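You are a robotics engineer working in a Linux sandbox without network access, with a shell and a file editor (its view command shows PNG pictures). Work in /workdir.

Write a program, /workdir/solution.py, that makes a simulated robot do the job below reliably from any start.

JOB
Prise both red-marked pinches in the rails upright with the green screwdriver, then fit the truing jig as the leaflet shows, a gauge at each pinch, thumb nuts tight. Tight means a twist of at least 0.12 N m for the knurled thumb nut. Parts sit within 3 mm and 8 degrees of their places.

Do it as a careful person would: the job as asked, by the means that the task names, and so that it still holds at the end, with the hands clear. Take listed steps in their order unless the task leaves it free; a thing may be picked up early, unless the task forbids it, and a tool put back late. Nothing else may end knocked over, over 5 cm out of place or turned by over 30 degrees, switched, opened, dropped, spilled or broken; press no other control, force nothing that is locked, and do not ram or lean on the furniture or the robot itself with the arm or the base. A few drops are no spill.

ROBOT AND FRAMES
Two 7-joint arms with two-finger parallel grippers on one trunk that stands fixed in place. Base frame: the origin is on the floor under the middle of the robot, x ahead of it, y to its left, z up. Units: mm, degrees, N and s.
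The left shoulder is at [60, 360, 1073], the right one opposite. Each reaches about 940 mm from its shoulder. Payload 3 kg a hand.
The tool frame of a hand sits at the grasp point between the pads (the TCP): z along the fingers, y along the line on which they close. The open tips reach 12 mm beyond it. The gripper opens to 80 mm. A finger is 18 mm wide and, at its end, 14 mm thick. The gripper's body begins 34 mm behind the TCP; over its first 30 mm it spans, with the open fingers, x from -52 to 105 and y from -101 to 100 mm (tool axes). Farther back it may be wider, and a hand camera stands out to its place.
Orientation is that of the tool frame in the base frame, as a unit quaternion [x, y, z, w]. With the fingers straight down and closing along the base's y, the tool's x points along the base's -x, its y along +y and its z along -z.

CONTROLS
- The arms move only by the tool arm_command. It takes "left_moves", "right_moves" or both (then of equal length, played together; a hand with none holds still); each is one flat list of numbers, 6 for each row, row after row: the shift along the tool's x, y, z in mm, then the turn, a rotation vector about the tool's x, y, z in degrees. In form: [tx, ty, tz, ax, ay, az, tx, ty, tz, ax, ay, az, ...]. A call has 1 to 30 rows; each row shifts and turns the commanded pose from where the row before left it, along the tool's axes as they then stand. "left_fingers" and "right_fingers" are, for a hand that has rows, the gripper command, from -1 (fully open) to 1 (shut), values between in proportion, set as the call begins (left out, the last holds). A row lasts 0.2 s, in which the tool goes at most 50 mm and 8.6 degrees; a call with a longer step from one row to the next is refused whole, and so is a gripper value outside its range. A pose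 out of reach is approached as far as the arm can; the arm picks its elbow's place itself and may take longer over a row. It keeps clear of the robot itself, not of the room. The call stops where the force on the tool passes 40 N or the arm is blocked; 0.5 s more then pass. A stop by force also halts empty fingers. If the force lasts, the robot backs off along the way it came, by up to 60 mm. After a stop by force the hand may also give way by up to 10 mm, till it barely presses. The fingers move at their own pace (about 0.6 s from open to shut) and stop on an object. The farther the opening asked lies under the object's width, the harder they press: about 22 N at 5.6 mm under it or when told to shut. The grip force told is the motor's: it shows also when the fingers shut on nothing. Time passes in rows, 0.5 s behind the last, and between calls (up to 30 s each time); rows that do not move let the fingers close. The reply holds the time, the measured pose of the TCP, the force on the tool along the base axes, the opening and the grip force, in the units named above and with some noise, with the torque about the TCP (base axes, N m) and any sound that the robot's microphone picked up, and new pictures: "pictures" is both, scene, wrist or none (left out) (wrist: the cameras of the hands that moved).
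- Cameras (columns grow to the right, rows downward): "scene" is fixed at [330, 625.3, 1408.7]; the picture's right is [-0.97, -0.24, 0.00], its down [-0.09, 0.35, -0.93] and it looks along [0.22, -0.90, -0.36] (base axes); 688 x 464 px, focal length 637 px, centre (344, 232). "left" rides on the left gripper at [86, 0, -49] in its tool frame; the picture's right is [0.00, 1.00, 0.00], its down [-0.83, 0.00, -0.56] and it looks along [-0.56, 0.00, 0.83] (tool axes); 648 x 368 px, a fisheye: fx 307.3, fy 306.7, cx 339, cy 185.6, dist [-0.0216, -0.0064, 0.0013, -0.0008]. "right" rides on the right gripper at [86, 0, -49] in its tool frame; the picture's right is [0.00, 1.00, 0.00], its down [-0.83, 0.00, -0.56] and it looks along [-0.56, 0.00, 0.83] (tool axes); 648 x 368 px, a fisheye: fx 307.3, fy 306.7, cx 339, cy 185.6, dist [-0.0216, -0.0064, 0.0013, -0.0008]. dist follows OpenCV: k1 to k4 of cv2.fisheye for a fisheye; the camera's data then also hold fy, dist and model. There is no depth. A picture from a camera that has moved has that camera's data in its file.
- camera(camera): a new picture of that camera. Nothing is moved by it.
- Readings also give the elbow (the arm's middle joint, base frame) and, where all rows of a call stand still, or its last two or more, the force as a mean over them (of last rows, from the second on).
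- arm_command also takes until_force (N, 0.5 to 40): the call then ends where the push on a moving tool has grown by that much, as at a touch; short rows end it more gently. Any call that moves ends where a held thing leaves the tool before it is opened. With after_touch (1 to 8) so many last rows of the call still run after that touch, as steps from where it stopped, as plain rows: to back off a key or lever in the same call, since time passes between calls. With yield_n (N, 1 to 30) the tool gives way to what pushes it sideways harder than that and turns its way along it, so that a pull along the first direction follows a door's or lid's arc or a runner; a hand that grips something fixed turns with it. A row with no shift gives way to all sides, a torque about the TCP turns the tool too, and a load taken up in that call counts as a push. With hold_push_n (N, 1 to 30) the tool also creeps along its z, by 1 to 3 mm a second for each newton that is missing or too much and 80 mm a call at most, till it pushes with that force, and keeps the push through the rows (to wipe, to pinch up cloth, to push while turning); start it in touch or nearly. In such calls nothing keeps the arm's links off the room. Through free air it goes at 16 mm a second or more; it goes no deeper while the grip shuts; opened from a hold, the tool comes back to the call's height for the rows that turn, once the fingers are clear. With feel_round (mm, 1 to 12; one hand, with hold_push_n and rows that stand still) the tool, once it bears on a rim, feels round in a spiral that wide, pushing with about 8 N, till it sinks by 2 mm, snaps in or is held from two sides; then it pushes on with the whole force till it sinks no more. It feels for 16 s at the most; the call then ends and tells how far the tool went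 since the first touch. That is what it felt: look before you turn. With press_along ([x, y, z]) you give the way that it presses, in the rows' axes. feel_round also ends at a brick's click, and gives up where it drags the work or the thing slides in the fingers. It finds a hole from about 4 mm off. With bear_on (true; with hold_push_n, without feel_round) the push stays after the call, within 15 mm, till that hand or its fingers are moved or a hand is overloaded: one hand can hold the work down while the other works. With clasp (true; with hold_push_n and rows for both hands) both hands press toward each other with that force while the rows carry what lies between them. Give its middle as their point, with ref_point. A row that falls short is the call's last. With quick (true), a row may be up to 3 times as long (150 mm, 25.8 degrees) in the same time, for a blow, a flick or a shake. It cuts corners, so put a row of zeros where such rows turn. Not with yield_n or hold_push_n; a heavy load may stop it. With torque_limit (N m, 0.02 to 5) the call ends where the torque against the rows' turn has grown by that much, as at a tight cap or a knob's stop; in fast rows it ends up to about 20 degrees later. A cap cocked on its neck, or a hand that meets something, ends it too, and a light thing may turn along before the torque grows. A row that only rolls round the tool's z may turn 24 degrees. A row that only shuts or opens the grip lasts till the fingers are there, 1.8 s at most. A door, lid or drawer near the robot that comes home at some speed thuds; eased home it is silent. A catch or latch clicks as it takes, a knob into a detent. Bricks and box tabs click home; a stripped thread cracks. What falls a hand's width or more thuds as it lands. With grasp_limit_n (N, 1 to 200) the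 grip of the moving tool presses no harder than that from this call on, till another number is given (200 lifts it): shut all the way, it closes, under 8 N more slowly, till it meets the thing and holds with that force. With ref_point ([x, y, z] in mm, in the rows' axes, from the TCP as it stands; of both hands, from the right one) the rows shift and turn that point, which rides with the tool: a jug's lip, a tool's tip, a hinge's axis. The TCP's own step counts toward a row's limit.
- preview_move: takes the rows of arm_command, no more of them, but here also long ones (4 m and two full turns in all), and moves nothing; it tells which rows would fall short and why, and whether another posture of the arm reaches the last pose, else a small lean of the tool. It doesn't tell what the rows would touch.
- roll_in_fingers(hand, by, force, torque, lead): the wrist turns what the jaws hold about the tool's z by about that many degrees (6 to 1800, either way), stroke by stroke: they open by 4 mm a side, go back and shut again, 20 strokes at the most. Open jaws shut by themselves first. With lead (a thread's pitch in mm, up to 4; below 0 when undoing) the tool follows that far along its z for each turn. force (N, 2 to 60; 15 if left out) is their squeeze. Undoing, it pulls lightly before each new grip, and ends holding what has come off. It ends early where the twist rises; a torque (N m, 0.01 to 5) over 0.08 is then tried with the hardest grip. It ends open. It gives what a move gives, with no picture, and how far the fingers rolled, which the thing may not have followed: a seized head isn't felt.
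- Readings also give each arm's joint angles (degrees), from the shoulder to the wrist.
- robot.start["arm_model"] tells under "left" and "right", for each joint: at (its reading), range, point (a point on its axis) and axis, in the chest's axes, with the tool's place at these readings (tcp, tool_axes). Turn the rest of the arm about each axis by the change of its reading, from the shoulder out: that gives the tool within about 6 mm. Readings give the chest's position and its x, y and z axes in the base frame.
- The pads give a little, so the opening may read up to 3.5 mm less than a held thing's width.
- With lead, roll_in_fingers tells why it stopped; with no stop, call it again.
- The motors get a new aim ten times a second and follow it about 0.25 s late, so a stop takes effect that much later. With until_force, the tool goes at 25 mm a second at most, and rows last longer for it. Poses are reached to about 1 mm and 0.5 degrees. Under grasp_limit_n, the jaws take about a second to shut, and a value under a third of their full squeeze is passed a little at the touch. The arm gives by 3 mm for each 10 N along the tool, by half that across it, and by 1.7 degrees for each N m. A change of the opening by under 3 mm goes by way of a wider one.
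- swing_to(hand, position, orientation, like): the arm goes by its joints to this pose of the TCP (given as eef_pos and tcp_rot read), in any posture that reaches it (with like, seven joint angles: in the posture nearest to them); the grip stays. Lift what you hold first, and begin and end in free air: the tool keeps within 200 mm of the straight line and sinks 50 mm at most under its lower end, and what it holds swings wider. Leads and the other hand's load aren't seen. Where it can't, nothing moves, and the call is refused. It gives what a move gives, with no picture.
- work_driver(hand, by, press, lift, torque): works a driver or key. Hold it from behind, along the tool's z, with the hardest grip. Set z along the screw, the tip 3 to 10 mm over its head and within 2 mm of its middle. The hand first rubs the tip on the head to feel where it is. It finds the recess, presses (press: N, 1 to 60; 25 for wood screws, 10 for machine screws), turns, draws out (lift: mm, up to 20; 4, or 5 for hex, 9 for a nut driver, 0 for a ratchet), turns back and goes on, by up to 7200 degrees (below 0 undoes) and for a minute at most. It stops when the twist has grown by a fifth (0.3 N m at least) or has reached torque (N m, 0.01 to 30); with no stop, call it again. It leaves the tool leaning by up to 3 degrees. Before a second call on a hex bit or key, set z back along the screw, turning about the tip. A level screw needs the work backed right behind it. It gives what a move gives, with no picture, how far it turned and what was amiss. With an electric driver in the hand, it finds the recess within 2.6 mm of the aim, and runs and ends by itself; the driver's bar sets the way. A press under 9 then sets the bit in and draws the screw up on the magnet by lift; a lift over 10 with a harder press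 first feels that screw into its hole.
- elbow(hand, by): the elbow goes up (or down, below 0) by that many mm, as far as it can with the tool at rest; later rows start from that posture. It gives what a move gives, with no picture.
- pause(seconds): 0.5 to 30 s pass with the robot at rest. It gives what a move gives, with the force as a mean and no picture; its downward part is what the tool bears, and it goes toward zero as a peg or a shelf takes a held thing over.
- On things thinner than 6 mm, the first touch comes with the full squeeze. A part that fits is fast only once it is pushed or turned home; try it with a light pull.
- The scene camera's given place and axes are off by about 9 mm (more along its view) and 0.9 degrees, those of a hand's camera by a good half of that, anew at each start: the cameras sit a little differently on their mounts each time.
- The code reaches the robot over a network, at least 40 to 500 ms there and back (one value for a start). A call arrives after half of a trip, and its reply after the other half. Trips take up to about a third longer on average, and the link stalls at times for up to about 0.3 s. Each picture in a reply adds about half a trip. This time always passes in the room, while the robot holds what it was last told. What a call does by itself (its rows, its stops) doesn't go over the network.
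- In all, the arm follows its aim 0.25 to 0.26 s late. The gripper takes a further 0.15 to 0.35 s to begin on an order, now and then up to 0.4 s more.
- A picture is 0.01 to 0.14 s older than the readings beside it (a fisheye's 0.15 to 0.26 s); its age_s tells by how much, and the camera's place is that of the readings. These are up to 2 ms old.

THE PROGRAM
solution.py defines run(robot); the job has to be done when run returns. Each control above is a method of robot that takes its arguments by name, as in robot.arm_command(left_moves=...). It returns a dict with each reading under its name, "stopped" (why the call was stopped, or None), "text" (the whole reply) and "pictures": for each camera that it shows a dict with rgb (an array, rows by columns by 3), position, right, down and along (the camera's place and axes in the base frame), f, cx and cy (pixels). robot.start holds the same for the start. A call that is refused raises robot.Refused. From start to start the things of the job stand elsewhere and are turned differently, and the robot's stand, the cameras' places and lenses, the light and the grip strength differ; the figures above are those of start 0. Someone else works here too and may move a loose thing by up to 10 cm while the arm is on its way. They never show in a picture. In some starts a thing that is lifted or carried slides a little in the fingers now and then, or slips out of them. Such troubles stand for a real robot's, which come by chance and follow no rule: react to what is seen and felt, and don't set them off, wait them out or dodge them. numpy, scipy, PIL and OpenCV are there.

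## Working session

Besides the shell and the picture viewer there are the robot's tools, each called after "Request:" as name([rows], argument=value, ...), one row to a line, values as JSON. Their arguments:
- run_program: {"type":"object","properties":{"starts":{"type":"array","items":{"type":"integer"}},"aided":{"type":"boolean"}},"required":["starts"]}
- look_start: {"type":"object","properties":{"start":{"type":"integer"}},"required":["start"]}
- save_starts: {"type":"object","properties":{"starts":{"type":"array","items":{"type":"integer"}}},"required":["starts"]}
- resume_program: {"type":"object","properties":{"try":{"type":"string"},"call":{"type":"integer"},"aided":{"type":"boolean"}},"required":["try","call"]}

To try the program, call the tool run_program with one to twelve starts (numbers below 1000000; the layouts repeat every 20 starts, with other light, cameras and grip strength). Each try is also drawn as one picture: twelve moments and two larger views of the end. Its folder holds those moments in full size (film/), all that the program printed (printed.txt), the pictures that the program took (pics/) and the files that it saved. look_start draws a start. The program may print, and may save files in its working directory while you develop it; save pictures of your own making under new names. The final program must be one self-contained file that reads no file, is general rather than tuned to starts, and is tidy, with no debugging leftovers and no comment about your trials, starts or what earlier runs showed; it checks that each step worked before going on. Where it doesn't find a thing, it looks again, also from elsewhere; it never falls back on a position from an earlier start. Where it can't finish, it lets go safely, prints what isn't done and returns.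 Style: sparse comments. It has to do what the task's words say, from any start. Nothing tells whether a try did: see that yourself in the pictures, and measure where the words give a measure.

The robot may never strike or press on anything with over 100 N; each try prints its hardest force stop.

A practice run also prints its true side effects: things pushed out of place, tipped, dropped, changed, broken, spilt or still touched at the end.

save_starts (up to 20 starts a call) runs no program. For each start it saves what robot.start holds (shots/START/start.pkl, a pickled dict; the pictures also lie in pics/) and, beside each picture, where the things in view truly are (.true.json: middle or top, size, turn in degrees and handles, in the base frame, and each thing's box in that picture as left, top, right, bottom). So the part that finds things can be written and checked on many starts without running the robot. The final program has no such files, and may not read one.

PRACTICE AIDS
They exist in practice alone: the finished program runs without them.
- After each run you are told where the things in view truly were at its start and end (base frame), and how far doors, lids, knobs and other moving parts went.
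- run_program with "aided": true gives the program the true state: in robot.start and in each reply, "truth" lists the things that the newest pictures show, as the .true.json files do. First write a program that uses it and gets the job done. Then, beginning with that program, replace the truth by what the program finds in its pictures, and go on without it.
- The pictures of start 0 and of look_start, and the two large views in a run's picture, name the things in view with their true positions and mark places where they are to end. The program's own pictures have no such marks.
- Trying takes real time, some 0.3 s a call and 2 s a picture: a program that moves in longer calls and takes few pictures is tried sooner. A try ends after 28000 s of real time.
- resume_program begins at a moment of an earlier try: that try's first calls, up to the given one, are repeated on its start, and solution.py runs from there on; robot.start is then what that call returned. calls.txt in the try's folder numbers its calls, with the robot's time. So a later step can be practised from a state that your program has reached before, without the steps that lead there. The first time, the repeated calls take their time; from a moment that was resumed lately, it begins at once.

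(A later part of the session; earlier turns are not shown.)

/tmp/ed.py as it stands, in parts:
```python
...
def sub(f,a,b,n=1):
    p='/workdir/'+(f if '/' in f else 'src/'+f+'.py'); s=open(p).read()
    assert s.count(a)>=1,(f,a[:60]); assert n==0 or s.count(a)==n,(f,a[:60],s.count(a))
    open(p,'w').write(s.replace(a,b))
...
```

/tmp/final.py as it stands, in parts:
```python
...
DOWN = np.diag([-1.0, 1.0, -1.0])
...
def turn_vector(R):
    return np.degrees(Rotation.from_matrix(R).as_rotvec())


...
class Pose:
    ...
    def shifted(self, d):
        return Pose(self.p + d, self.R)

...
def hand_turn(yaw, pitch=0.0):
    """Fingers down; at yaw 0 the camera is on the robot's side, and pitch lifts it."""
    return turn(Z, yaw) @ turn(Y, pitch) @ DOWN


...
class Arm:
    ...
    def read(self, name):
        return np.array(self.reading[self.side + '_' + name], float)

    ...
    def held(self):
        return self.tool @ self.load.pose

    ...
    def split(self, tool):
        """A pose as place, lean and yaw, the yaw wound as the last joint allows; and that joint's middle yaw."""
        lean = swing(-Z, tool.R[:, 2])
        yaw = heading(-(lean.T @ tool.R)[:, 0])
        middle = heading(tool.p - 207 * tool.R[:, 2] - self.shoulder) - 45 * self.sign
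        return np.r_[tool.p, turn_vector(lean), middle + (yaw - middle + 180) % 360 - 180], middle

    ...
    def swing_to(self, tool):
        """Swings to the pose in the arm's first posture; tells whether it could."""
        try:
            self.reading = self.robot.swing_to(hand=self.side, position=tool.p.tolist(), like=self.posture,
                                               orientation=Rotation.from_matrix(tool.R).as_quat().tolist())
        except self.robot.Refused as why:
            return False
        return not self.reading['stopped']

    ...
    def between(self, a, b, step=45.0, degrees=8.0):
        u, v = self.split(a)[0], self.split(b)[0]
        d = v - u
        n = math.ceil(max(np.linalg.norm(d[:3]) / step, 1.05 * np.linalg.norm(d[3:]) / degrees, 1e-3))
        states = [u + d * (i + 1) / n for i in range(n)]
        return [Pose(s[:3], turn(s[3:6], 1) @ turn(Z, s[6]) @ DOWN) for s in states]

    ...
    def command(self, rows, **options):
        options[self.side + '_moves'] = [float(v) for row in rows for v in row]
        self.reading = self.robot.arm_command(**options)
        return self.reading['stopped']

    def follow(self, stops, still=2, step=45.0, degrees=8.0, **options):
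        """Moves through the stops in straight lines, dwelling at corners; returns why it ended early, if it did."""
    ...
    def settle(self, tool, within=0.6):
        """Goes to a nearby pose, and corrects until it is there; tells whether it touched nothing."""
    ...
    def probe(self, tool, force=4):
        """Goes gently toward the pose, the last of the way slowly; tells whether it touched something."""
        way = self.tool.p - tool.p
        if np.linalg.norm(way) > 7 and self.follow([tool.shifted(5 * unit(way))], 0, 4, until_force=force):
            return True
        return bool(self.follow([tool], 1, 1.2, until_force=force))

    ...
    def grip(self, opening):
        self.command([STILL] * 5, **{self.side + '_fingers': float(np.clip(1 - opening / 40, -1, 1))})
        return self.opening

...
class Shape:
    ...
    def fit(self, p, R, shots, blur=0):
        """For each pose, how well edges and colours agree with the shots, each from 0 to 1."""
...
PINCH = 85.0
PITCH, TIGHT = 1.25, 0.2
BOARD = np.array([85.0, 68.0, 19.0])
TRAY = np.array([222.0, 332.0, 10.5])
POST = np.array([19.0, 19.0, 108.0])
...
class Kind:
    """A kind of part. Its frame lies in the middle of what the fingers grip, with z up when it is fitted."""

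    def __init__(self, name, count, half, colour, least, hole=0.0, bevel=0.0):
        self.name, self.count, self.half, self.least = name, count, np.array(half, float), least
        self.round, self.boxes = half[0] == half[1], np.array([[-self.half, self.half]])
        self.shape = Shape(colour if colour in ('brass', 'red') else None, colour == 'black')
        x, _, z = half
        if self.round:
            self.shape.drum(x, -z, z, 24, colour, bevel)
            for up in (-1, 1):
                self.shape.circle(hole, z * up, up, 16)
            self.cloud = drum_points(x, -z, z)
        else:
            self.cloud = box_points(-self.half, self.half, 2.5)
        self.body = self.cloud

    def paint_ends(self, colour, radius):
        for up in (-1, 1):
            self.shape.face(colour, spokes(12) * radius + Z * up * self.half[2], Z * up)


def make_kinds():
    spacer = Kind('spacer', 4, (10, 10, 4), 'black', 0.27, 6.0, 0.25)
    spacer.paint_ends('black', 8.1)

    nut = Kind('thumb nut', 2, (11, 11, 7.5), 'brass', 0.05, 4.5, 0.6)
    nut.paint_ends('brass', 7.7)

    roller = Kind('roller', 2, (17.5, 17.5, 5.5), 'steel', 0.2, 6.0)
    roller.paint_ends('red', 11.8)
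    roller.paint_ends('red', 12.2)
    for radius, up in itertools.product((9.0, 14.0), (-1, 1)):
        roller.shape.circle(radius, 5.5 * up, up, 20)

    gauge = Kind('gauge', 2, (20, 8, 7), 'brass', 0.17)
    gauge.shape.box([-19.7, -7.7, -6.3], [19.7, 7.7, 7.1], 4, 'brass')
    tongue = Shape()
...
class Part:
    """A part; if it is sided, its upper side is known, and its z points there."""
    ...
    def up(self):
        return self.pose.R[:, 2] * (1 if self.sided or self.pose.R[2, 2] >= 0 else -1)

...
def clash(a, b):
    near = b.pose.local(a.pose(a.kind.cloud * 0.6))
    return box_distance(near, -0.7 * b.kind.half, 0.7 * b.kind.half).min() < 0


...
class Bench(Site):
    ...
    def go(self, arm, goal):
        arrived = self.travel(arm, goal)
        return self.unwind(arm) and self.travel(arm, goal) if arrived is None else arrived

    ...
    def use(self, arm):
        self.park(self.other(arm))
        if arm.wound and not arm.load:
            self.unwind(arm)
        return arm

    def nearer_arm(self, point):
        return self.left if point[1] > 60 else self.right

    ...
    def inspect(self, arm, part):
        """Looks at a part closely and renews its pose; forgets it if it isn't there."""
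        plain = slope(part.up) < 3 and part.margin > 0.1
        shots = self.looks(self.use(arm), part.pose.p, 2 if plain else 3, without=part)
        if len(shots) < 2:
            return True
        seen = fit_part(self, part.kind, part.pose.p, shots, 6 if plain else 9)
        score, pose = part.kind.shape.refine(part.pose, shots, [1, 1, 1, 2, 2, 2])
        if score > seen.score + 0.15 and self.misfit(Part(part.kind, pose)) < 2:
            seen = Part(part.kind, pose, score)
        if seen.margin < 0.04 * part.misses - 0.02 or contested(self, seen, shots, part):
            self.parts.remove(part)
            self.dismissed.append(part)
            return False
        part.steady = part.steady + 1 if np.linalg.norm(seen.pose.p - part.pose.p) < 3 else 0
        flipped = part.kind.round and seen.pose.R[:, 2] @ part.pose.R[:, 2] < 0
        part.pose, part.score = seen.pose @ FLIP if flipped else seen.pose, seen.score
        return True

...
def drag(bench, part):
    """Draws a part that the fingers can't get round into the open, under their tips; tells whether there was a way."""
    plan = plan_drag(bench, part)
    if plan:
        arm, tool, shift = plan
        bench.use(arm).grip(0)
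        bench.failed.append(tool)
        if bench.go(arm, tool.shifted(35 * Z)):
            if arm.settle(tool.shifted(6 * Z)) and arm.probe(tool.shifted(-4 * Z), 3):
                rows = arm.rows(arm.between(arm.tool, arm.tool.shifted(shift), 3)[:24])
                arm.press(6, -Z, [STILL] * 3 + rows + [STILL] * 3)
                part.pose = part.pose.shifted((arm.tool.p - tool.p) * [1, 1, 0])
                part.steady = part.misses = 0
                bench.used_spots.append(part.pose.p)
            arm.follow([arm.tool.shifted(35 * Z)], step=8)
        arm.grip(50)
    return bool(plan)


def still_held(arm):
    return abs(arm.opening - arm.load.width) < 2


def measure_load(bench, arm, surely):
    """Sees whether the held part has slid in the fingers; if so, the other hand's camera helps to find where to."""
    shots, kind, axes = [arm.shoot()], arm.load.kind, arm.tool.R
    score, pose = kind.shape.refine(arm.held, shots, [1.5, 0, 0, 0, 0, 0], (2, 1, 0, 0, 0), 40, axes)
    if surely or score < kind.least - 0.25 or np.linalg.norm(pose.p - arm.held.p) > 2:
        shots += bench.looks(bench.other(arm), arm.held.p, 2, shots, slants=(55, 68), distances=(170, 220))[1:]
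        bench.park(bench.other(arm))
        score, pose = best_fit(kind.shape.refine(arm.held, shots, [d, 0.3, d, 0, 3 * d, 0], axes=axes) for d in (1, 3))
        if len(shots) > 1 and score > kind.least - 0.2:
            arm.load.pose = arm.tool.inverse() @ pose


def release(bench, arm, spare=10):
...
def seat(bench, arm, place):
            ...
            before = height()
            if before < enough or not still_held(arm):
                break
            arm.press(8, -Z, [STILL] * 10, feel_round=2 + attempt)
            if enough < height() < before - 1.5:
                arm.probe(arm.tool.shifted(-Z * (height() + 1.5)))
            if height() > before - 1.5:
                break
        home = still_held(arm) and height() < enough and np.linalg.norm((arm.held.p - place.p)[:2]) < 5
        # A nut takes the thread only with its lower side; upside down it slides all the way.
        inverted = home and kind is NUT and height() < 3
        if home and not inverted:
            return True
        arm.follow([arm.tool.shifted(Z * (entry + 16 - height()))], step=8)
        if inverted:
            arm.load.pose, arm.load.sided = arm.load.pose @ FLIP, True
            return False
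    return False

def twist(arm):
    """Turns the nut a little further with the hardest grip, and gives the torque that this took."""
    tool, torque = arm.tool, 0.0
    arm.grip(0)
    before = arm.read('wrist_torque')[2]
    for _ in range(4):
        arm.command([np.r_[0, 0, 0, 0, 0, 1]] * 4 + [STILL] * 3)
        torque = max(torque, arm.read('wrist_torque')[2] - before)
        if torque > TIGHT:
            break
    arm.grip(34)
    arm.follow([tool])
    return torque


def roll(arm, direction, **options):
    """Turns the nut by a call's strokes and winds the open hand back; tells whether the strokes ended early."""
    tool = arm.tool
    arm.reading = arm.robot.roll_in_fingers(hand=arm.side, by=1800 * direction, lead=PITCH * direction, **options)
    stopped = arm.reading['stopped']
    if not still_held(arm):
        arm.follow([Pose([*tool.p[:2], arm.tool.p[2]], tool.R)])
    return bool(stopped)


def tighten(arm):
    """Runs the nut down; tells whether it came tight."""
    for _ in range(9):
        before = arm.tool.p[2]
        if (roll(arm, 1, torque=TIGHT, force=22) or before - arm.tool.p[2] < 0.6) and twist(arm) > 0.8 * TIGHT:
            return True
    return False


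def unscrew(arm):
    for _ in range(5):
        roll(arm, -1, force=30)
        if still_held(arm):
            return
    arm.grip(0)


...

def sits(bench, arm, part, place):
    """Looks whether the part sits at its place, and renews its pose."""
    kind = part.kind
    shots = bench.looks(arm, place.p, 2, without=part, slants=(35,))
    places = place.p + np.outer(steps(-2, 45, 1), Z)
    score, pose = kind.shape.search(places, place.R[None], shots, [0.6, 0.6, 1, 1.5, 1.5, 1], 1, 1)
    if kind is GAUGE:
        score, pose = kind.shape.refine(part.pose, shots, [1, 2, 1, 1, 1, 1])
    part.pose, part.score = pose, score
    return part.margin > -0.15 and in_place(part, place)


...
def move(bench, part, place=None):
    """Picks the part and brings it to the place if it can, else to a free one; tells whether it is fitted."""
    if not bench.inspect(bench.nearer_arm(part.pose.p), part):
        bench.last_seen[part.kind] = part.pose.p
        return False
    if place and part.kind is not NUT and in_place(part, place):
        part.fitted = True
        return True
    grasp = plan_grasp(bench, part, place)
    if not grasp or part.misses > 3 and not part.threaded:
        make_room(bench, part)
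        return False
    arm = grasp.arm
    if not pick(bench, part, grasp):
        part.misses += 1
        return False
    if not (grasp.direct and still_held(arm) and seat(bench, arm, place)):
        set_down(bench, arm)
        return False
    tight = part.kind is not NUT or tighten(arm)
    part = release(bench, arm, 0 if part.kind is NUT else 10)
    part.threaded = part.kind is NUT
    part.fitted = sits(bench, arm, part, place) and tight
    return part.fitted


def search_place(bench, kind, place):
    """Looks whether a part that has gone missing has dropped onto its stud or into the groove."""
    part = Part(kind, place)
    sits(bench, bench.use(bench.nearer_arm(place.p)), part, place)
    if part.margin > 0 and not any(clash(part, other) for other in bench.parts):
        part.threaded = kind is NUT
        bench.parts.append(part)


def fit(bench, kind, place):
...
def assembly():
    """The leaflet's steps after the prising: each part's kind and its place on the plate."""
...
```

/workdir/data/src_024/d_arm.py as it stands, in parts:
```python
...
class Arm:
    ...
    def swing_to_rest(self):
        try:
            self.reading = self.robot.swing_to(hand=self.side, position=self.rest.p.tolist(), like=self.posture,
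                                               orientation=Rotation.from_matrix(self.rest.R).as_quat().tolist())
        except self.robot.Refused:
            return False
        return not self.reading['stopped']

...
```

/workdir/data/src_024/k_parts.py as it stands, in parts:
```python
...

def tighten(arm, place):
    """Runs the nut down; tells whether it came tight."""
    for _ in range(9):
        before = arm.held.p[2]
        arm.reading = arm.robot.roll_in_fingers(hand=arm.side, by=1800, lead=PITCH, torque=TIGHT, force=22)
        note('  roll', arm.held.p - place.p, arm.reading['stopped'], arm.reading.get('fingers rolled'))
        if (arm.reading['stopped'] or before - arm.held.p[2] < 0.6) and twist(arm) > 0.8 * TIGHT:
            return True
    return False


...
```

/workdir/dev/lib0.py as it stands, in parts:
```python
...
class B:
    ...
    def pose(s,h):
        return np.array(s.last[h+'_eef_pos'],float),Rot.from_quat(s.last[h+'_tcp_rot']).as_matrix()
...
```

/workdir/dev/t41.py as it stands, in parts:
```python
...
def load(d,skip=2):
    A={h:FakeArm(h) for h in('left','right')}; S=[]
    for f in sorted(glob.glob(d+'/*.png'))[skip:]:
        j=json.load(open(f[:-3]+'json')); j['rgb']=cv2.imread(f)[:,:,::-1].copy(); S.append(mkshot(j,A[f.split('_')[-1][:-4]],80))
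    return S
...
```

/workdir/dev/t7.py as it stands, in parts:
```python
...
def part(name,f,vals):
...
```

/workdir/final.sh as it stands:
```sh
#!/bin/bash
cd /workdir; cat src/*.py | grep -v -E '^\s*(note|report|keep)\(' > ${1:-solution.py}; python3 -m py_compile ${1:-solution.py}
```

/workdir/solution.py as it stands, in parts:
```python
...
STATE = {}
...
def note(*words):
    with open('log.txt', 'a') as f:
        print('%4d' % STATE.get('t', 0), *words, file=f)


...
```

```bash
cd /workdir; grep -n "threaded\|unscrew\|\.least\|tighten" src/*.py dev/debug.py | cut -c1-170; cat dev/ed.py; cat src/j_grasp.py
```

```text
src/g_things.py:100:        self.name, self.count, self.half, self.least = name, count, np.array(half, float), least
src/g_things.py:178:        self.sided, self.fitted, self.threaded, self.askew = kind is GAUGE, False, False, False
src/g_things.py:187:        return self.score - self.kind.least
src/h_site.py:210:    margin = lambda other: other.kind.shape.refine(other.pose, shots, [1, 1, 1, 2, 2, 2])[0] - other.kind.least
src/k_parts.py:21:            if part.threaded:
src/k_parts.py:22:                unscrew(arm)
src/k_parts.py:74:    if surely or score < kind.least - 0.25 or np.linalg.norm(pose.p - arm.held.p) > 2:
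src/k_parts.py:79:        if len(shots) > 1 and score > kind.least - 0.2:
src/k_parts.py:86:    part.steady, part.misses, part.threaded = 0, 0, False
src/k_parts.py:187:def tighten(arm):
src/k_parts.py:196:def unscrew(arm):
src/k_parts.py:249:    if not grasp or part.misses > 3 and not part.threaded:
src/k_parts.py:261:    tight = part.kind is not NUT or tighten(arm)
src/k_parts.py:263:    part.threaded = part.kind is NUT
src/k_parts.py:273:        part.threaded = kind is NUT
src/l_driver.py:156:    if len(shots) > 1 and score > DRIVER.least:
import re
def sub(f,a,b,n=1):
    p='/workdir/'+(f if '/' in f else 'src/'+f+'.py'); s=open(p).read()
    assert s.count(a)>=1,(f,a[:60]); assert n==0 or s.count(a)==n,(f,a[:60],s.count(a))
    open(p,'w').write(s.replace(a,b))
def between(f,a,b,new):
    p='/workdir/'+(f if '/' in f else 'src/'+f+'.py'); s=open(p).read()
    i=s.index(a); j=len(s) if b is None else s.index(b,i+1)
    open(p,'w').write(s[:i]+new+s[j:])


# ---------------------------------------------------------------- planning grasps

PITCHES = np.arange(-40, 63)
Grasp = collections.namedtuple('Grasp', 'cost arm tool width opening direct')


def set_down_costs(part, up):
    """For each of PITCHES, the cost of laying the part down and its tilt at rest; up is in the tool frame."""
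    level = np.sin(np.radians(PITCHES)) * up[0] - np.cos(np.radians(PITCHES)) * up[2]
    tilt = np.degrees(np.arccos(np.clip(level if part.sided else np.abs(level), -1, 1)))
    steep = np.maximum(0, np.maximum(PITCHES - 45, -26 - PITCHES))
    if part.kind is DRIVER:
        return (90 - tilt) / 5 + steep / 3, 0 * tilt
    limits, care = ((6, 128), 6) if part.kind is GAUGE else ((45, 116), 15)
    rest = 90 * np.digitize(tilt, limits)
    return rest / 5 + np.abs(tilt - rest) / care + steep / (8 if part.sided else 3) + np.abs(PITCHES) / 100, rest


def closings(part):
    """The lines on which the fingers can close: direction, whether it suits fitting, play across it, and cost."""
    R, x = part.pose.R, part.kind.half[0]
    if part.kind.round:
        first = unit(np.cross(Z, R[:, 2])) if slope(R[:, 2]) > 1 else Y
        lines = [(turn(R[:, 2], a) @ first, True, 5, 0) for a in range(0, 180, 15)] + [(R[:, 2], False, 5, 0)]
    else:
        lines = [(R[:, 1], True, x / 2, 0), (R[:, 0], False, 4, 3 * (x > 30)), (R[:, 2], False, x / 3, 2)]
        lines += [(turn(Z, a) @ R[:, 0], False, 2, 5) for a in (-28, -14, 14, 28) if part.kind is GAUGE]
    return [(s * line, *rest) for line, *rest in lines for s in (1, -1) if abs(line[2]) < 0.55]


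def attitudes(part):
    """The hand's turns for picking the part, each with its cost, the play and whether it can be fitted so."""
    up = part.up
    for y, proper, play, extra in closings(part):
        z = unit(y * y[2] - Z)
        level = np.c_[np.cross(y, z), y, z]
        square = -math.degrees(math.atan2(up @ level[:, 0], -up @ z))
        for pitch in [square] * (-30 < square < 50) + [0, -10, 10, -20, 20, -28, 30, 40, 48] + [-35, 55] * part.sided:
            R = level @ turn(Y, pitch)
            direct = proper and -up @ R[:, 2] > 0.9995 and up[2] > 0.975
            cost = extra + slope(R[:, 2]) / 40 + (0 if direct else 4 + set_down_costs(part, up @ R)[0].min())
            yield cost, R, play, direct


def placings(kind, place):
    """The poses in which a part is right at its place, as a hand might bring it."""
    yaws = [0, 180] + [a + b for a in (0, 180) for b in (-30, -15, 15, 30)] * kind.round
    return [place @ Pose([0, 0, 0], turn(Z, yaw)) for yaw in yaws]


def finger_places(bench, close, part, R, play, centred):
    """Where the fingers fit round the part at this turn of the hand: cost, pose, width and opening, the best first."""
    _, y, z = (part.kind.cloud @ part.pose.R.T @ R).T
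    width, middle = np.ptp(y), (y.max() + y.min()) / 2
    lip = -max(z[side * y > (side * y).max() - 0.3].min() for side in (-1, 1))
    shallowest = max(11.5, 8 + lip)
    deepest = np.clip(14.2 - (part.kind.body @ part.pose.R.T @ R[:, 2]).max(), 5, 9.5)
    places = []
    for aside in (0, 0.5, -0.5, 1, -1):
        for depth, spare in itertools.product(steps(shallowest, deepest, 1.2), (6, 12)):
            tool, opening = Pose(part.pose.p - R @ [aside * play, -middle, depth], R), min(80, width + spare)
            gap = close.finger_gap(tool, finger_boxes(opening, width))
            if gap > 0.6:
                cost = 1.5 * abs(aside) + 0.5 * (depth - deepest) + 1.5 * np.clip(depth - shallowest + 2, 0, 2)
                cost += 1.5 * max(0, 4 - gap) + 1.5 * (spare < 12) + 4 * (centred and aside != 0)
                places.append((cost + 4 * bench.failures(tool), tool, width, opening))
            elif spare == 6:
                break
        if places and min(place[0] for place in places) < 0.75:
            break
    return sorted(places, key=lambda place: place[0])


def plan_grasp(bench, part, place=None):
    """The best way to pick the part, if possible such that it can go straight to the place."""
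    middle, centred = part.pose.p, part.kind is NUT
    space = bench.space(without=part)
    close = space.within(middle - 50 - part.kind.half[0], middle + 50 + part.kind.half[0])
    options, best = [], Grasp(60, *[None] * 5)
    for arm in bench.arms:
        reaches = place is not None and arm.strain(Pose(place.p + 40 * Z, hand_turn(-45 * arm.sign))) < 0.8
        for cost, R, play, direct in attitudes(part):
            tool = Pose(middle - 8 * R[:, 2], R)
            if arm.strain(tool) < 0.95:
                cost += arm.effort(tool) + 4 * (direct and not reaches)
                options.append((cost, arm, R, play, direct and reaches))
    for cost, arm, R, play, direct in sorted(options, key=lambda option: option[0]):
        if cost > best.cost:
            break
        for extra, tool, width, opening in finger_places(bench, close, part, R, play, centred and direct)[:4]:
            room = cost + extra < best.cost and space.gap(tool, BODY, 12)
            total = cost + extra + (12 - room) / 5
            if room > 3 and total < best.cost and arm.gap(space, tool.shifted(-42 * R[:, 2]), 6, opening) >= 6:
                off_centre = centred and abs(tool.local(middle)[0]) > 1
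                best = Grasp(total, arm, tool, width, opening, direct and not off_centre)
    return best if best.arm else None


def slides(bench, part):
    """The shifts along which the part can be drawn over its support, those that end with most room first."""
    P, middle = part.points(), part.pose.p
    points = bench.space(without=part).within(middle - 250, middle + 250).points
    base = bench.level(middle)
    low = cKDTree(points[(points[:, 2] > base + 2.5) & (points[:, 2] < P[:, 2].max()), :2].tolist() + [[0, 0]])
    tall = cKDTree(points[points[:, 2] > base + 50, :2].tolist() + [[0, 0]])
    outline = cv2.convexHull(np.float32(P[:, :2]))[:, 0]
    outline = np.vstack(np.linspace(outline, np.roll(outline, 1, 0), 8))
    room = lambda shift: low.query(outline + shift[:2])[0].min()
    least, options = min(2.0, room(np.zeros(3)) - 0.3), []
    for direction in spokes(36):
        for length in range(3, 85, 3):
            shift = length * direction
            if room(shift) < least or length > 12 and room(shift) < 1.2 or bench.level(middle + shift) != base:
                break
            if length > 15 and length % 12 == 0:
                ring = middle + shift + spokes(12) * (part.kind.half[0] + 10)
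                for_fingers = low.query(ring[:, :2])[0].reshape(2, 6).min(0).max()
                gain = min(room(shift), 25) + min(for_fingers, 15) + min(tall.query((middle + shift)[:2])[0], 130) / 8
                options.append((length / 12 - gain + 12 * bench.visits(middle + shift), shift))
    return [shift for _, shift in sorted(options, key=lambda option: option[0])]


def plan_drag(bench, part):
    """An arm, the pose of its shut fingertips on top of the part, and the shift that draws the part into the open."""
    space, P, middle = bench.space(without=part), part.points(), part.pose.p
    close, tips = space.within(middle - 150, middle + 150), finger_boxes(0)
    touches = []
    for yaw, pitch, x, y in grid(range(0, 360, 15), [0, 15, -15, 30], [0, -6, 6], [0, -6, 6, -11, 11]):
        R = hand_turn(yaw, pitch)
        tool = Pose(middle - R @ [x - 9 * np.sign(pitch), y, 12], R)
        L = tool.local(P)
        under = (np.abs(L[:, :2]) < [10, 15]).all(1)
        tool = tool.shifted(R[:, 2] * (L[under, 2].min(initial=12) - 12))
        cost = abs(pitch) / 10 + math.hypot(x, y) / 4 + 4 * bench.failures(tool)
        touches += [(cost + arm.effort(tool), arm, tool) for arm in bench.arms if arm.strain(tool) < 0.9]
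    touches = (touch for touch in sorted(touches, key=lambda touch: touch[0]) if close.gap(touch[2], tips, 2) > 1.5)
    touches = list(itertools.islice((touch for touch in touches if touch[1].gap(space, touch[2], 2, 0) > 1.5), 25))
    for shift in slides(bench, part)[:25]:
        for _, arm, tool in touches:
            if all(close.gap(tool.shifted(shift * t), tips, 2) > 1 for t in steps(1, 0, 0.15)):
                if arm.gap(space, tool.shifted(shift), 2, 0) > 1:
                    return arm, tool, shift
    return None


def free_spots(bench, kind):
    """Places for laying a part down, each with a cost that falls with the room round it."""
    spots, points = bench.spots(12, 20), bench.points()
    feet = bench.level(spots[:, None] + spokes(8) * (kind.half[0] + 4))
    spots, room = spots[np.ptp(feet, axis=1) < 1], []
    spots = spots[np.argsort(spots[:, 2])]
    for level in np.unique(spots[:, 2]):
        higher = cKDTree(points[(points[:, 2] > level + 2) & (points[:, 2] < level + 70), :2])
        room.extend(higher.query(spots[spots[:, 2] == level, :2])[0] - kind.half[0])
    room, (x, y, _) = np.array(room), bench.plate.local(spots).T
    cost = np.maximum(0, 35 - room) / 6 + np.hypot(x + 80, y) / 100 + 2 * (spots[:, 2] > bench.floor + 1)
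    cost += np.maximum(0, 130 - cKDTree(points[points[:, 2] > bench.floor + 65, :2]).query(spots[:, :2])[0]) / 15
    cost += 1.5 * bench.visits(spots)
    free = (room > 4) & ((np.abs(x) > 55) | (np.abs(y) > 100))
    return spots[free], cost[free]


def next_pick_cost(bench, space, part, pose, tilt):
    """What it will cost to pick a part that is let go at the pose and comes to rest at this tilt."""
    kind, rested = part.kind, copy.copy(part)
    rested.pose = pose
    R = swing(rested.up, {0: Z, 90: unit(rested.up * [1, 1, 0]), 180: -Z}[tilt]) @ pose.R
    rested.pose = Pose([*pose.p[:2], bench.level(pose.p) - (kind.cloud @ R[2]).min()], R)
    for cost, R, _, _ in sorted(attitudes(rested), key=lambda attitude: attitude[0]):
        tool = Pose(rested.pose.p - 6 * R[:, 2], R)
        if min(arm.strain(tool) for arm in bench.arms) < 0.8 and space.gap(tool, BODY, 5) >= 5:
            return cost
    return 60


def plan_set_down(bench, arm):
    """Hand poses that lay the held part down nearly upright, not pointing over the bench's edge; the best first."""
    part, held, space = arm.load, arm.load.pose, bench.space(arm)
    costs, tilts_at_rest = set_down_costs(part, held.R[:, 2])
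    scale = np.c_[np.arange(len(costs)), 0 * PITCHES]
    spread, finest = peaks(scale, -costs, -99, 7, 8), peaks(scale, -costs, -99, 0, 6 * (part.kind is GAUGE))
    choices = {k for k, _ in [*spread, *finest]}
    fingers = finger_boxes(min(80, arm.opening + 14), arm.opening)
    spots, spot_costs = free_spots(bench, part.kind)
    options = []
    for level in np.unique(spots[:, 2]):
        on = spots[:, 2] == level
        for spot in peaks(spots[on], -spot_costs[on], -99, 30, 12):
            near, spot_cost = space.within(spot - 300, spot + 300), spot_costs[(spots == spot).all(1)][0]
            for yaw, k in itertools.product(range(0, 360, 45), choices):
                R = hand_turn(yaw, PITCHES[k])
                P = held(part.kind.cloud) @ R.T
                tool = Pose(spot - np.r_[P[:, :2].mean(0), P[:, 2].min()], R)
                if (np.abs(bench.fixed['tray'].local(P + tool.p)[:, :2]) < TRAY[:2]).all():
                    beyond = np.abs(bench.fixed['tray'].local(spot + 200 * R[:, 2])[:2]) - TRAY[:2]
                    cost = costs[k] + spot_cost + arm.effort(tool) + max(0, *beyond) / 25
                    options.append((cost, tool, tilts_at_rest[k], near, (*spot, yaw)))
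    plans = {}
    for cost, tool, tilt, near, key in sorted(options, key=lambda option: option[0]):
        if len(plans) > 5 and cost + 4 * (tilt > 0) > min(plan[0] for plan in plans.values()):
            break
        if key not in plans and arm.strain(tool) < 0.9 and near.gap(tool, BODY, 3) >= 3:
            if near.finger_gap(tool.shifted(0.7 * Z), fingers) > 2.5:
                plans[key] = cost + next_pick_cost(bench, near, part, tool @ held, tilt), tool
    return [tool for _, tool in sorted(plans.values(), key=lambda plan: plan[0])]
```

```bash
cd /workdir; cp -r src data/src_026; python3 - <<'E'
exec(open('/workdir/dev/ed.py').read())
# thresholds for seated parts
sub('g_things','''    """A kind of part. Its frame lies in the middle of what the fingers grip, with z up when it is fitted."""

    def __init__(self, name, count, half, colour, least, hole=0.0, bevel=0.0):
        self.name, self.count, self.half, self.least = name, count, np.array(half, float), least
''','''    """A kind of part. Its frame lies in the middle of what the fingers grip, with z up when it is fitted.

    least is the score from which it counts as seen, least_seated that among its neighbours in the jig.
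    """

    def __init__(self, name, count, half, colour, least, least_seated=0.0, hole=0.0, bevel=0.0):
        self.name, self.count, self.half = name, count, np.array(half, float)
        self.least, self.least_seated = least, least_seated
''')
sub('g_things',"'black', 0.27, 6.0, 0.25)","'black', 0.27, 0.15, 6.0, 0.25)")
sub('g_things',"'brass', 0.05, 4.5, 0.6)","'brass', 0.05, -0.05, 4.5, 0.6)")
sub('g_things',"'steel', 0.2, 6.0)","'steel', 0.2, 0.05, 6.0)")
sub('g_things',"self.sided, self.fitted, self.threaded, self.askew","self.sided, self.seated, self.fitted, self.askew")
sub('g_things',"return self.score - self.kind.least","return self.score - (self.kind.least_seated if self.seated else self.kind.least)")
sub('g_things',"PITCH, TIGHT = 1.25, 0.2\n","PITCH, TIGHT = 1.25, 0.2\nNUT_GRIP = 8.5\n")
sub('i_bench',"""            seen = Part(part.kind, pose, score)
""","""            seen = Part(part.kind, pose, score)
        part.seated = seen.seated = part.seated and np.linalg.norm((seen.pose.p - part.pose.p)[:2]) < 5
""")
sub('k_parts',"""            if part.threaded:
                unscrew(arm)
            arm.follow([arm.tool.shifted(45 * Z)], step=8)
            note('  picked', round(short, 1), arm.opening, arm.load.pose.p)
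            return True
""","""            arm.follow([arm.tool.shifted(45 * Z)], step=8, until_force=20)
            note('  picked', round(short, 1), arm.opening, arm.load.pose.p, arm.reading['stopped'] or '')
            if still_held(arm) and arm.tool.p[2] < tool.p[2] + 5:
                release(bench, arm)
                return False
            part.seated = False
            return True
""")
sub('k_parts',"    part.steady, part.misses, part.threaded = 0, 0, False\n","    part.steady = part.misses = 0\n")
sub('k_parts',"slants=(55, 68), distances=(170, 220))[1:]","slants=(55, 68), distances=(200, 260))[1:]")
sub('k_parts',"""        home = still_held(arm) and height() < enough and np.linalg.norm((arm.held.p - place.p)[:2]) < 5
""","""        home = still_held(arm) and height() < max(enough, 5) and np.linalg.norm((arm.held.p - place.p)[:2]) < 5
""")
between('k_parts','def twist(arm):','def sits(','''def twist(arm):
    """Turns the nut on with the hardest grip, past a notch of its knurling; gives the highest torque that held."""
    torques = [0.0]
    arm.grip(0)
    while len(torques) < 23 and sum(torques[-2:]) < 2 * TIGHT:
        arm.command([np.r_[0, 0, 0, 0, 0, 1]] * 2)
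        torques.append(arm.read('wrist_torque')[2])
    note('  twist', np.round(100 * np.array(torques[1:])).astype(int), arm.read('finger_force'), arm.read('contact_force'))
    return np.convolve(torques, [0.5, 0.5], 'valid').max()


def tighten(arm, place):
    """Runs the nut down; tells whether it came tight."""
    lowest = Pose(place.p + NUT_GRIP * Z, hand_turn(arm.split(arm.tool)[0][6]))

    def wind_back():
        tool = lowest.shifted(Z * max(0, arm.tool.p[2] - lowest.p[2]))
        arm.grip(34)
        arm.follow([Pose(tool.p, arm.tool.R), tool], until_force=12)
        note('  back', arm.tool.p - lowest.p, turn_vector(arm.tool.R @ lowest.R.T), arm.reading['stopped'] or '')

    for call in range(6):
        arm.reading = arm.robot.roll_in_fingers(hand=arm.side, by=1800, lead=PITCH, torque=TIGHT, force=22)
        ended = arm.reading['stopped']
        note('  roll', arm.tool.p - lowest.p, arm.read('joint angles')[6], arm.opening, ended, arm.reading.get('fingers rolled'))
        wind_back()
        if ended or call:
            torque = twist(arm)
            wind_back()
            if torque > 0.78 * TIGHT:
                return True
    return False


def retighten(bench, part, place):
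    """Comes down anew on a nut that is on its stud; tells whether it then is tight and in place."""
    arm = bench.use(bench.nearer_arm(place.p))
    tool = Pose([*place.p[:2], part.pose.p[2] + NUT_GRIP], hand_turn(arm.split(Pose(place.p, DOWN))[1]))
    arm.grip(34)
    if not bench.go(arm, tool.shifted(35 * Z)):
        return False
    tight = arm.settle(tool.shifted(20 * Z)) and not arm.probe(tool, 5) and tighten(arm, place)
    arm.follow([arm.tool.shifted(45 * Z)], step=12)
    return sits(bench, arm, part, place) and tight


def in_place(part, place, play=0.0):
    """Whether the part is at its place, or up to play above it."""
    miss = part.pose.p - place.p
    miss[2] -= np.clip(miss[2], 0, play)
    square = part.kind.round or abs(part.pose.R[:, 0] @ place.R[:, 0]) > 0.995
    return square and part.up[2] > math.cos(math.radians(7)) and np.linalg.norm(miss) < 2.5


''')
sub('k_parts',"    part.pose, part.score = pose, score\n    note('  sits'","    part.pose, part.score, part.seated = pose, score, True\n    note('  sits'")
sub('k_parts',"return part.margin > -0.15 and in_place(part, place)","return part.margin > 0 and in_place(part, place)")
sub('k_parts',"""        part.fitted = True
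        return True
    grasp =""","""        part.fitted = True
        return True
    if place and part.kind is NUT and in_place(part, place, 12) and part.misses < 2:
        part.misses += 1
        part.fitted = retighten(bench, part, place)
        return part.fitted
    grasp =""")
sub('k_parts',"if not grasp or part.misses > 3 and not part.threaded:","if not grasp or part.misses > 3:")
sub('k_parts',"tighten(arm)\n    part = release","tighten(arm, place)\n    part = release")
sub('k_parts',"    part.threaded = part.kind is NUT\n","")
sub('k_parts',"""    if part.margin > 0 and not any(clash(part, other) for other in bench.parts):
        part.threaded = kind is NUT
""","""    if part.margin > 0.08 and not any(clash(part, other) for other in bench.parts):
""")
sub('d_arm',"""        except self.robot.Refused as why:
            note('swing refused', why)
""","""        except self.robot.Refused:
            note('swing refused')
""")
E
grep -n "def hand_turn" -A4 src/a_base.py; ./final.sh /tmp/final.py; python3 dev/lint.py /tmp/final.py
cat > dev/hook_nut.py <<'E'


def tasks(bench):
    yield 'finding the things', bench.survey
    for kind, place in assembly()[2:]:
        yield 'fitting a ' + kind.name, lambda kind=kind, place=place: fit(bench, kind, bench.plate @ place)


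_tighten, _sits = tighten, sits


def tighten(arm, place):
    STATE['nut'] = STATE.get('nut', 0) + 1
    if STATE['nut'] == 1:
        arm.grip(34)
        return False
    return _tighten(arm, place)


def sits(bench, arm, part, place):
    ok = _sits(bench, arm, part, place)
    key = 'fail' + part.kind.name
    STATE[key] = STATE.get(key, 0) + 1
    return ok and STATE[key] != (3 if part.kind is NUT else 1 + 2 * (part.kind is SPACER))
E
./build.sh; cat dev/hook_nut.py >> solution.py; python3 -m py_compile solution.py
```

```text
91:def hand_turn(yaw, pitch=0.0):
92-    """Fingers down; at yaw 0 the camera is on the robot's side, and pitch lifts it."""
93-    return turn(Z, yaw) @ turn(Y, pitch) @ DOWN
unused def run
undefined set()
unused globals []
```

Request:
run_program(starts=[124,138,147,126], aided=true)

```text
start 124: the program ran to its end; ended at 1150 s after 583 calls; force stops 0; side effects: none; picture: runs/029_start124/film.png
truly, at the start (base frame, mm): groove gauge middle [564.0, -209.0, 979.0], turned -89.0 degrees; groove gauge middle [565.0, -279.0, 979.0], turned -89.0 degrees; spacer middle [580.0, -322.0, 964.0], turned 75.0 degrees; spacer middle [667.0, -292.0, 964.0], turned -103.0 degrees; ball roller middle [426.0, 125.0, 965.0], turned -116.0 degrees; ball roller middle [448.0, -14.0, 965.0], turned 51.0 degrees; spacer middle [475.0, -96.0, 964.0], turned -54.0 degrees; spacer middle [415.0, -117.0, 964.0], turned 116.0 degrees; roller bridge middle [463.0, 219.0, 964.0], turned 161.0 degrees; knurled thumb nut middle [566.0, -135.0, 979.0], turned -166.0 degrees; knurled thumb nut middle [525.0, -280.0, 986.0], turned -89.0 degrees; green flat screwdriver middle [570.0, 225.0, 1070.0], turned 47.0 degrees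; near pinched rail middle [538.0, 85.0, 982.0], turned to 18.0 degrees (shut -2.0, open 24.0); jig parts board middle [503.0, -245.0, 972.0], turned -89.0 degrees; far pinched rail middle [542.0, -85.0, 982.0], turned to 18.0 degrees (shut -2.0, open 24.0); jig leaflet middle [732.0, -29.0, 1093.0], turned -91.0 degrees
truly, at the end (base frame, mm): groove gauge middle [564.0, -209.0, 979.0], turned -89.0 degrees; groove gauge middle [565.0, -279.0, 979.0], turned -89.0 degrees; spacer middle [517.0, 0.0, 995.0], turned 131.0 degrees; spacer middle [563.0, 0.0, 995.0], turned -151.0 degrees; ball roller middle [563.0, 0.0, 985.0], turned -134.0 degrees; ball roller middle [517.0, 0.0, 985.0], turned 81.0 degrees; spacer middle [517.0, -1.0, 976.0], turned -68.0 degrees; roller bridge middle [540.0, 0.0, 1004.0], turned 90.0 degrees; knurled thumb nut middle [517.0, 0.0, 1016.0], turned -120.0 degrees; knurled thumb nut middle [563.0, 0.0, 1016.0], turned -89.0 degrees; green flat screwdriver middle [570.0, 225.0, 1070.0], turned 47.0 degrees; jig parts board middle [503.0, -245.0, 972.0], turned -89.0 degrees; vice jaw middle [308.0, 600.0, 970.0], slid to 0.0 (shut 0.0, open 80.0); vice screw bar middle [233.0, 600.0, 946.0], turned to 0.0 degrees (shut 0.0, open 200.0)
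truly, parts that move: near pinched rail turns from -2 (shut) to 24 (open) degrees: 18 at the start, 18 to 18 on the way, 18 at the end; far pinched rail turns from -2 (shut) to 24 (open) degrees: 18 at the start, 18 to 18 on the way, 18 at the end; top tool cabinet drawer slides from 0 (shut) to 375 (open) mm: 0 at the start, 0 to 0 on the way, 0 at the end; vice jaw slides from 0 (shut) to 80 (open) mm: 0 at the start, 0 to 0 on the way, 0 at the end; second tool cabinet drawer slides from 0 (shut) to 375 (open) mm: 0 at the start, 0 to 0 on the way, 0 at the end; bottom right small parts cabinet drawer slides from 0 (shut) to 125 (open) mm: 0 at the start, 0 to 0 on the way, 0 at the end; third tool cabinet drawer slides from 0 (shut) to 375 (open) mm: 0 at the start, 0 to 0 on the way, 0 at the end; vice screw bar turns from 0 (shut) to 200 (open) degrees: 0 at the start, 0 to 0 on the way, 0 at the end
Done: both pinches are upright and the jig is fitted.

start 138: the program ran to its end; ended at 1442 s after 649 calls; force stops 0; side effects: none; picture: runs/029_start138/film.png
truly, at the start (base frame, mm): groove gauge middle [496.0, -194.0, 973.0], turned 70.0 degrees; groove gauge middle [524.0, -379.0, 973.0], turned -22.0 degrees; spacer middle [580.0, -328.0, 964.0], turned 25.0 degrees; spacer middle [410.0, -111.0, 976.0], turned 26.0 degrees; ball roller middle [356.0, 68.0, 965.0], turned -116.0 degrees; ball roller middle [440.0, -384.0, 965.0], turned -59.0 degrees; spacer middle [527.0, -284.0, 969.0], turned -93.0 degrees; spacer middle [321.0, -187.0, 964.0], turned 50.0 degrees; roller bridge middle [388.0, 216.0, 964.0], turned 27.0 degrees; knurled thumb nut middle [399.0, -298.0, 986.0], turned -168.0 degrees; knurled thumb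 nut middle [440.0, -323.0, 986.0], turned -90.0 degrees; green flat screwdriver middle [470.0, 175.0, 1070.0], turned 47.0 degrees; jig leaflet middle [635.0, -70.0, 1093.0], turned -90.0 degrees; near pinched rail middle [438.0, 35.0, 982.0], turned to 18.0 degrees (shut -2.0, open 24.0); jig parts board middle [418.0, -288.0, 972.0], turned -90.0 degrees; far pinched rail middle [442.0, -135.0, 982.0], turned to 18.0 degrees (shut -2.0, open 24.0)
truly, at the end (base frame, mm): groove gauge middle [496.0, -194.0, 973.0], turned 70.0 degrees; groove gauge middle [524.0, -379.0, 973.0], turned -22.0 degrees; spacer middle [463.0, -50.0, 995.0], turned 97.0 degrees; spacer middle [417.0, -50.0, 976.0], turned -4.0 degrees; ball roller middle [417.0, -50.0, 985.0], turned -162.0 degrees; ball roller middle [463.0, -50.0, 985.0], turned -147.0 degrees; spacer middle [417.0, -50.0, 995.0], turned 25.0 degrees; roller bridge middle [440.0, -50.0, 1004.0], turned 90.0 degrees; knurled thumb nut middle [417.0, -50.0, 1016.0], turned -125.0 degrees; knurled thumb nut middle [463.0, -50.0, 1016.0], turned -57.0 degrees; green flat screwdriver middle [470.0, 175.0, 1070.0], turned 47.0 degrees; jig parts board middle [418.0, -288.0, 972.0], turned -90.0 degrees; far pinched rail middle [442.0, -135.0, 982.0], turned to 18.0 degrees (shut -2.0, open 24.0)
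truly, parts that move: near pinched rail turns from -2 (shut) to 24 (open) degrees: 18 at the start, 18 to 18 on the way, 18 at the end; far pinched rail turns from -2 (shut) to 24 (open) degrees: 18 at the start, 18 to 18 on the way, 18 at the end; top tool cabinet drawer slides from 0 (shut) to 375 (open) mm: 0 at the start, 0 to 0 on the way, 0 at the end; vice jaw slides from 0 (shut) to 80 (open) mm: 0 at the start, 0 to 0 on the way, 0 at the end; second tool cabinet drawer slides from 0 (shut) to 375 (open) mm: 0 at the start, 0 to 0 on the way, 0 at the end; bottom right small parts cabinet drawer slides from 0 (shut) to 125 (open) mm: 0 at the start, 0 to 0 on the way, 0 at the end; vice screw bar turns from 0 (shut) to 200 (open) degrees: 0 at the start, 0 to 0 on the way, 0 at the end
Done: both pinches are upright and the jig is fitted.

start 147: the program ran to its end; ended at 1538 s after 683 calls; force stops 0; side effects: none; picture: runs/029_start147/film.png
truly, at the start (base frame, mm): groove gauge middle [562.0, -190.0, 973.0], turned 108.0 degrees; groove gauge middle [515.0, -346.0, 979.0], turned -93.0 degrees; spacer middle [378.0, -76.0, 964.0], turned 31.0 degrees; spacer middle [403.0, -223.0, 964.0], turned 25.0 degrees; ball roller middle [419.0, -26.0, 965.0], turned -163.0 degrees; ball roller middle [612.0, -343.0, 965.0], turned -3.0 degrees; spacer middle [512.0, 35.0, 976.0], turned -48.0 degrees; spacer middle [365.0, -382.0, 964.0], turned -72.0 degrees; roller bridge middle [416.0, 184.0, 964.0], turned 6.0 degrees; knurled thumb nut middle [431.0, -132.0, 971.0], turned -89.0 degrees; knurled thumb nut middle [413.0, -340.0, 986.0], turned -46.0 degrees; green flat screwdriver middle [520.0, 175.0, 1070.0], turned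 47.0 degrees; jig parts board middle [454.0, -309.0, 972.0], turned -93.0 degrees; near pinched rail middle [488.0, 35.0, 982.0], turned to 18.0 degrees (shut -2.0, open 24.0); far pinched rail middle [492.0, -135.0, 982.0], turned to 18.0 degrees (shut -2.0, open 24.0); jig leaflet middle [685.0, -70.0, 1093.0], turned -90.0 degrees
truly, at the end (base frame, mm): groove gauge middle [562.0, -190.0, 973.0], turned 108.0 degrees; groove gauge middle [515.0, -346.0, 979.0], turned -93.0 degrees; spacer middle [467.0, -50.0, 976.0], turned 47.0 degrees; spacer middle [467.0, -50.0, 995.0], turned 84.0 degrees; ball roller middle [467.0, -50.0, 985.0], turned -178.0 degrees; ball roller middle [513.0, -50.0, 985.0], turned -92.0 degrees; spacer middle [513.0, -50.0, 995.0], turned -10.0 degrees; roller bridge middle [490.0, -50.0, 1004.0], turned -90.0 degrees; knurled thumb nut middle [467.0, -50.0, 1016.0], turned 74.0 degrees; knurled thumb nut middle [513.0, -50.0, 1016.0], turned 170.0 degrees; green flat screwdriver middle [520.0, 175.0, 1070.0], turned 47.0 degrees; jig parts board middle [454.0, -309.0, 972.0], turned -93.0 degrees; vice jaw middle [258.0, 550.0, 970.0], slid to 0.0 (shut 0.0, open 80.0); far pinched rail middle [492.0, -135.0, 982.0], turned to 18.0 degrees (shut -2.0, open 24.0)
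truly, parts that move: near pinched rail turns from -2 (shut) to 24 (open) degrees: 18 at the start, 18 to 18 on the way, 18 at the end; far pinched rail turns from -2 (shut) to 24 (open) degrees: 18 at the start, 18 to 18 on the way, 18 at the end; top tool cabinet drawer slides from 0 (shut) to 375 (open) mm: 0 at the start, 0 to 0 on the way, 0 at the end; second tool cabinet drawer slides from 0 (shut) to 375 (open) mm: 0 at the start, 0 to 0 on the way, 0 at the end; bottom left small parts cabinet drawer slides from 0 (shut) to 125 (open) mm: 0 at the start, 0 to 0 on the way, 0 at the end; vice jaw slides from 0 (shut) to 80 (open) mm: 0 at the start, 0 to 0 on the way, 0 at the end
Done: both pinches are upright and the jig is fitted.

start 126: the program ran to its end; ended at 703 s after 515 calls; force stops 42, the hardest at 67 N; side effects: rail jig high1 on the floor; rail jig low1 is still touched; rail jig high0 is still touched; picture: runs/029_start126/film.png
truly, at the start (base frame, mm): groove gauge middle [480.0, -203.0, 979.0], turned -90.0 degrees; groove gauge middle [591.0, -302.0, 973.0], turned 89.0 degrees; spacer middle [368.0, 156.0, 964.0], turned 143.0 degrees; spacer middle [380.0, -141.0, 964.0], turned 103.0 degrees; ball roller middle [500.0, -100.0, 972.0], turned -109.0 degrees; ball roller middle [499.0, -41.0, 972.0], turned 117.0 degrees; spacer middle [348.0, -342.0, 964.0], turned 159.0 degrees; spacer middle [523.0, -263.0, 964.0], turned 90.0 degrees; roller bridge middle [377.0, 227.0, 964.0], turned -54.0 degrees; knurled thumb nut middle [440.0, -203.0, 986.0], turned -90.0 degrees; knurled thumb nut middle [531.0, -337.0, 967.0], turned 27.0 degrees; green flat screwdriver middle [470.0, 225.0, 1070.0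], turned 47.0 degrees; jig parts board middle [418.0, -238.0, 972.0], turned -90.0 degrees; jig leaflet middle [635.0, -20.0, 1093.0], turned -90.0 degrees; near pinched rail middle [438.0, 85.0, 982.0], turned to 18.0 degrees (shut -2.0, open 24.0); far pinched rail middle [442.0, -85.0, 982.0], turned to 18.0 degrees (shut -2.0, open 24.0)
truly, at the end (base frame, mm): groove gauge middle [480.0, -203.0, 979.0], turned -90.0 degrees; groove gauge middle [591.0, -302.0, 973.0], turned 89.0 degrees; spacer middle [417.0, 0.0, 976.0], turned 56.0 degrees; spacer middle [115.0, -116.0, 744.0], turned 43.0 degrees; ball roller middle [500.0, -100.0, 972.0], turned -109.0 degrees; ball roller middle [499.0, -41.0, 972.0], turned 117.0 degrees; spacer middle [336.0, -380.0, 1291.0], turned -112.0 degrees; roller bridge middle [377.0, 227.0, 964.0], turned -54.0 degrees; knurled thumb nut middle [440.0, -203.0, 986.0], turned -90.0 degrees; knurled thumb nut middle [531.0, -337.0, 967.0], turned 27.0 degrees; near pinched rail middle [438.0, 85.0, 982.0], turned to 18.0 degrees (shut -2.0, open 24.0); far pinched rail middle [442.0, -85.0, 982.0], turned to 18.0 degrees (shut -2.0, open 24.0); top tool cabinet drawer middle [421.0, -20.0, 872.0], slid to 0.0 (shut 0.0, open 375.0); jig leaflet middle [635.0, -20.0, 1093.0], turned -90.0 degrees; second tool cabinet drawer middle [421.0, -20.0, 779.0], slid to 0.0 (shut 0.0, open 375.0); jig parts board middle [418.0, -238.0, 972.0], turned -90.0 degrees
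truly, parts that move: near pinched rail turns from -2 (shut) to 24 (open) degrees: 18 at the start, 18 to 18 on the way, 18 at the end; far pinched rail turns from -2 (shut) to 24 (open) degrees: 18 at the start, 18 to 18 on the way, 18 at the end; top tool cabinet drawer slides from 0 (shut) to 375 (open) mm: 0 at the start, 0 to 0 on the way, 0 at the end; second tool cabinet drawer slides from 0 (shut) to 375 (open) mm: 0 at the start, 0 to 0 on the way, 0 at the end; vice jaw slides from 0 (shut) to 80 (open) mm: 0 at the start, 0 to 0 on the way, 0 at the end; vice screw bar turns from 0 (shut) to 200 (open) degrees: 0 at the start, 0 to 0 on the way, 0 at the end; bottom right small parts cabinet drawer slides from 0 (shut) to 125 (open) mm: 0 at the start, 0 to 0 on the way, 0 at the end
Trouble with fitting a spacer: there was no free place for the spacer.
The left hand is not clear: there was no free place for the spacer.
Trouble with fitting a spacer: there was no free place for the spacer.
The left hand is not clear: there was no free place for the spacer.
The right hand is not clear: there was no free place for the spacer.
Trouble with fitting a spacer: there was no free place for the spacer.
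The left hand is not clear: there was no free place for the spacer.
The right hand is not clear: there was no free place for the spacer.
Not done: fitting a spacer, fitting a spacer, fitting a roller, fitting a roller, fitting a spacer, fitting a spacer, fitting a bridge, fitting a thumb nut, fitting a thumb nut.
```

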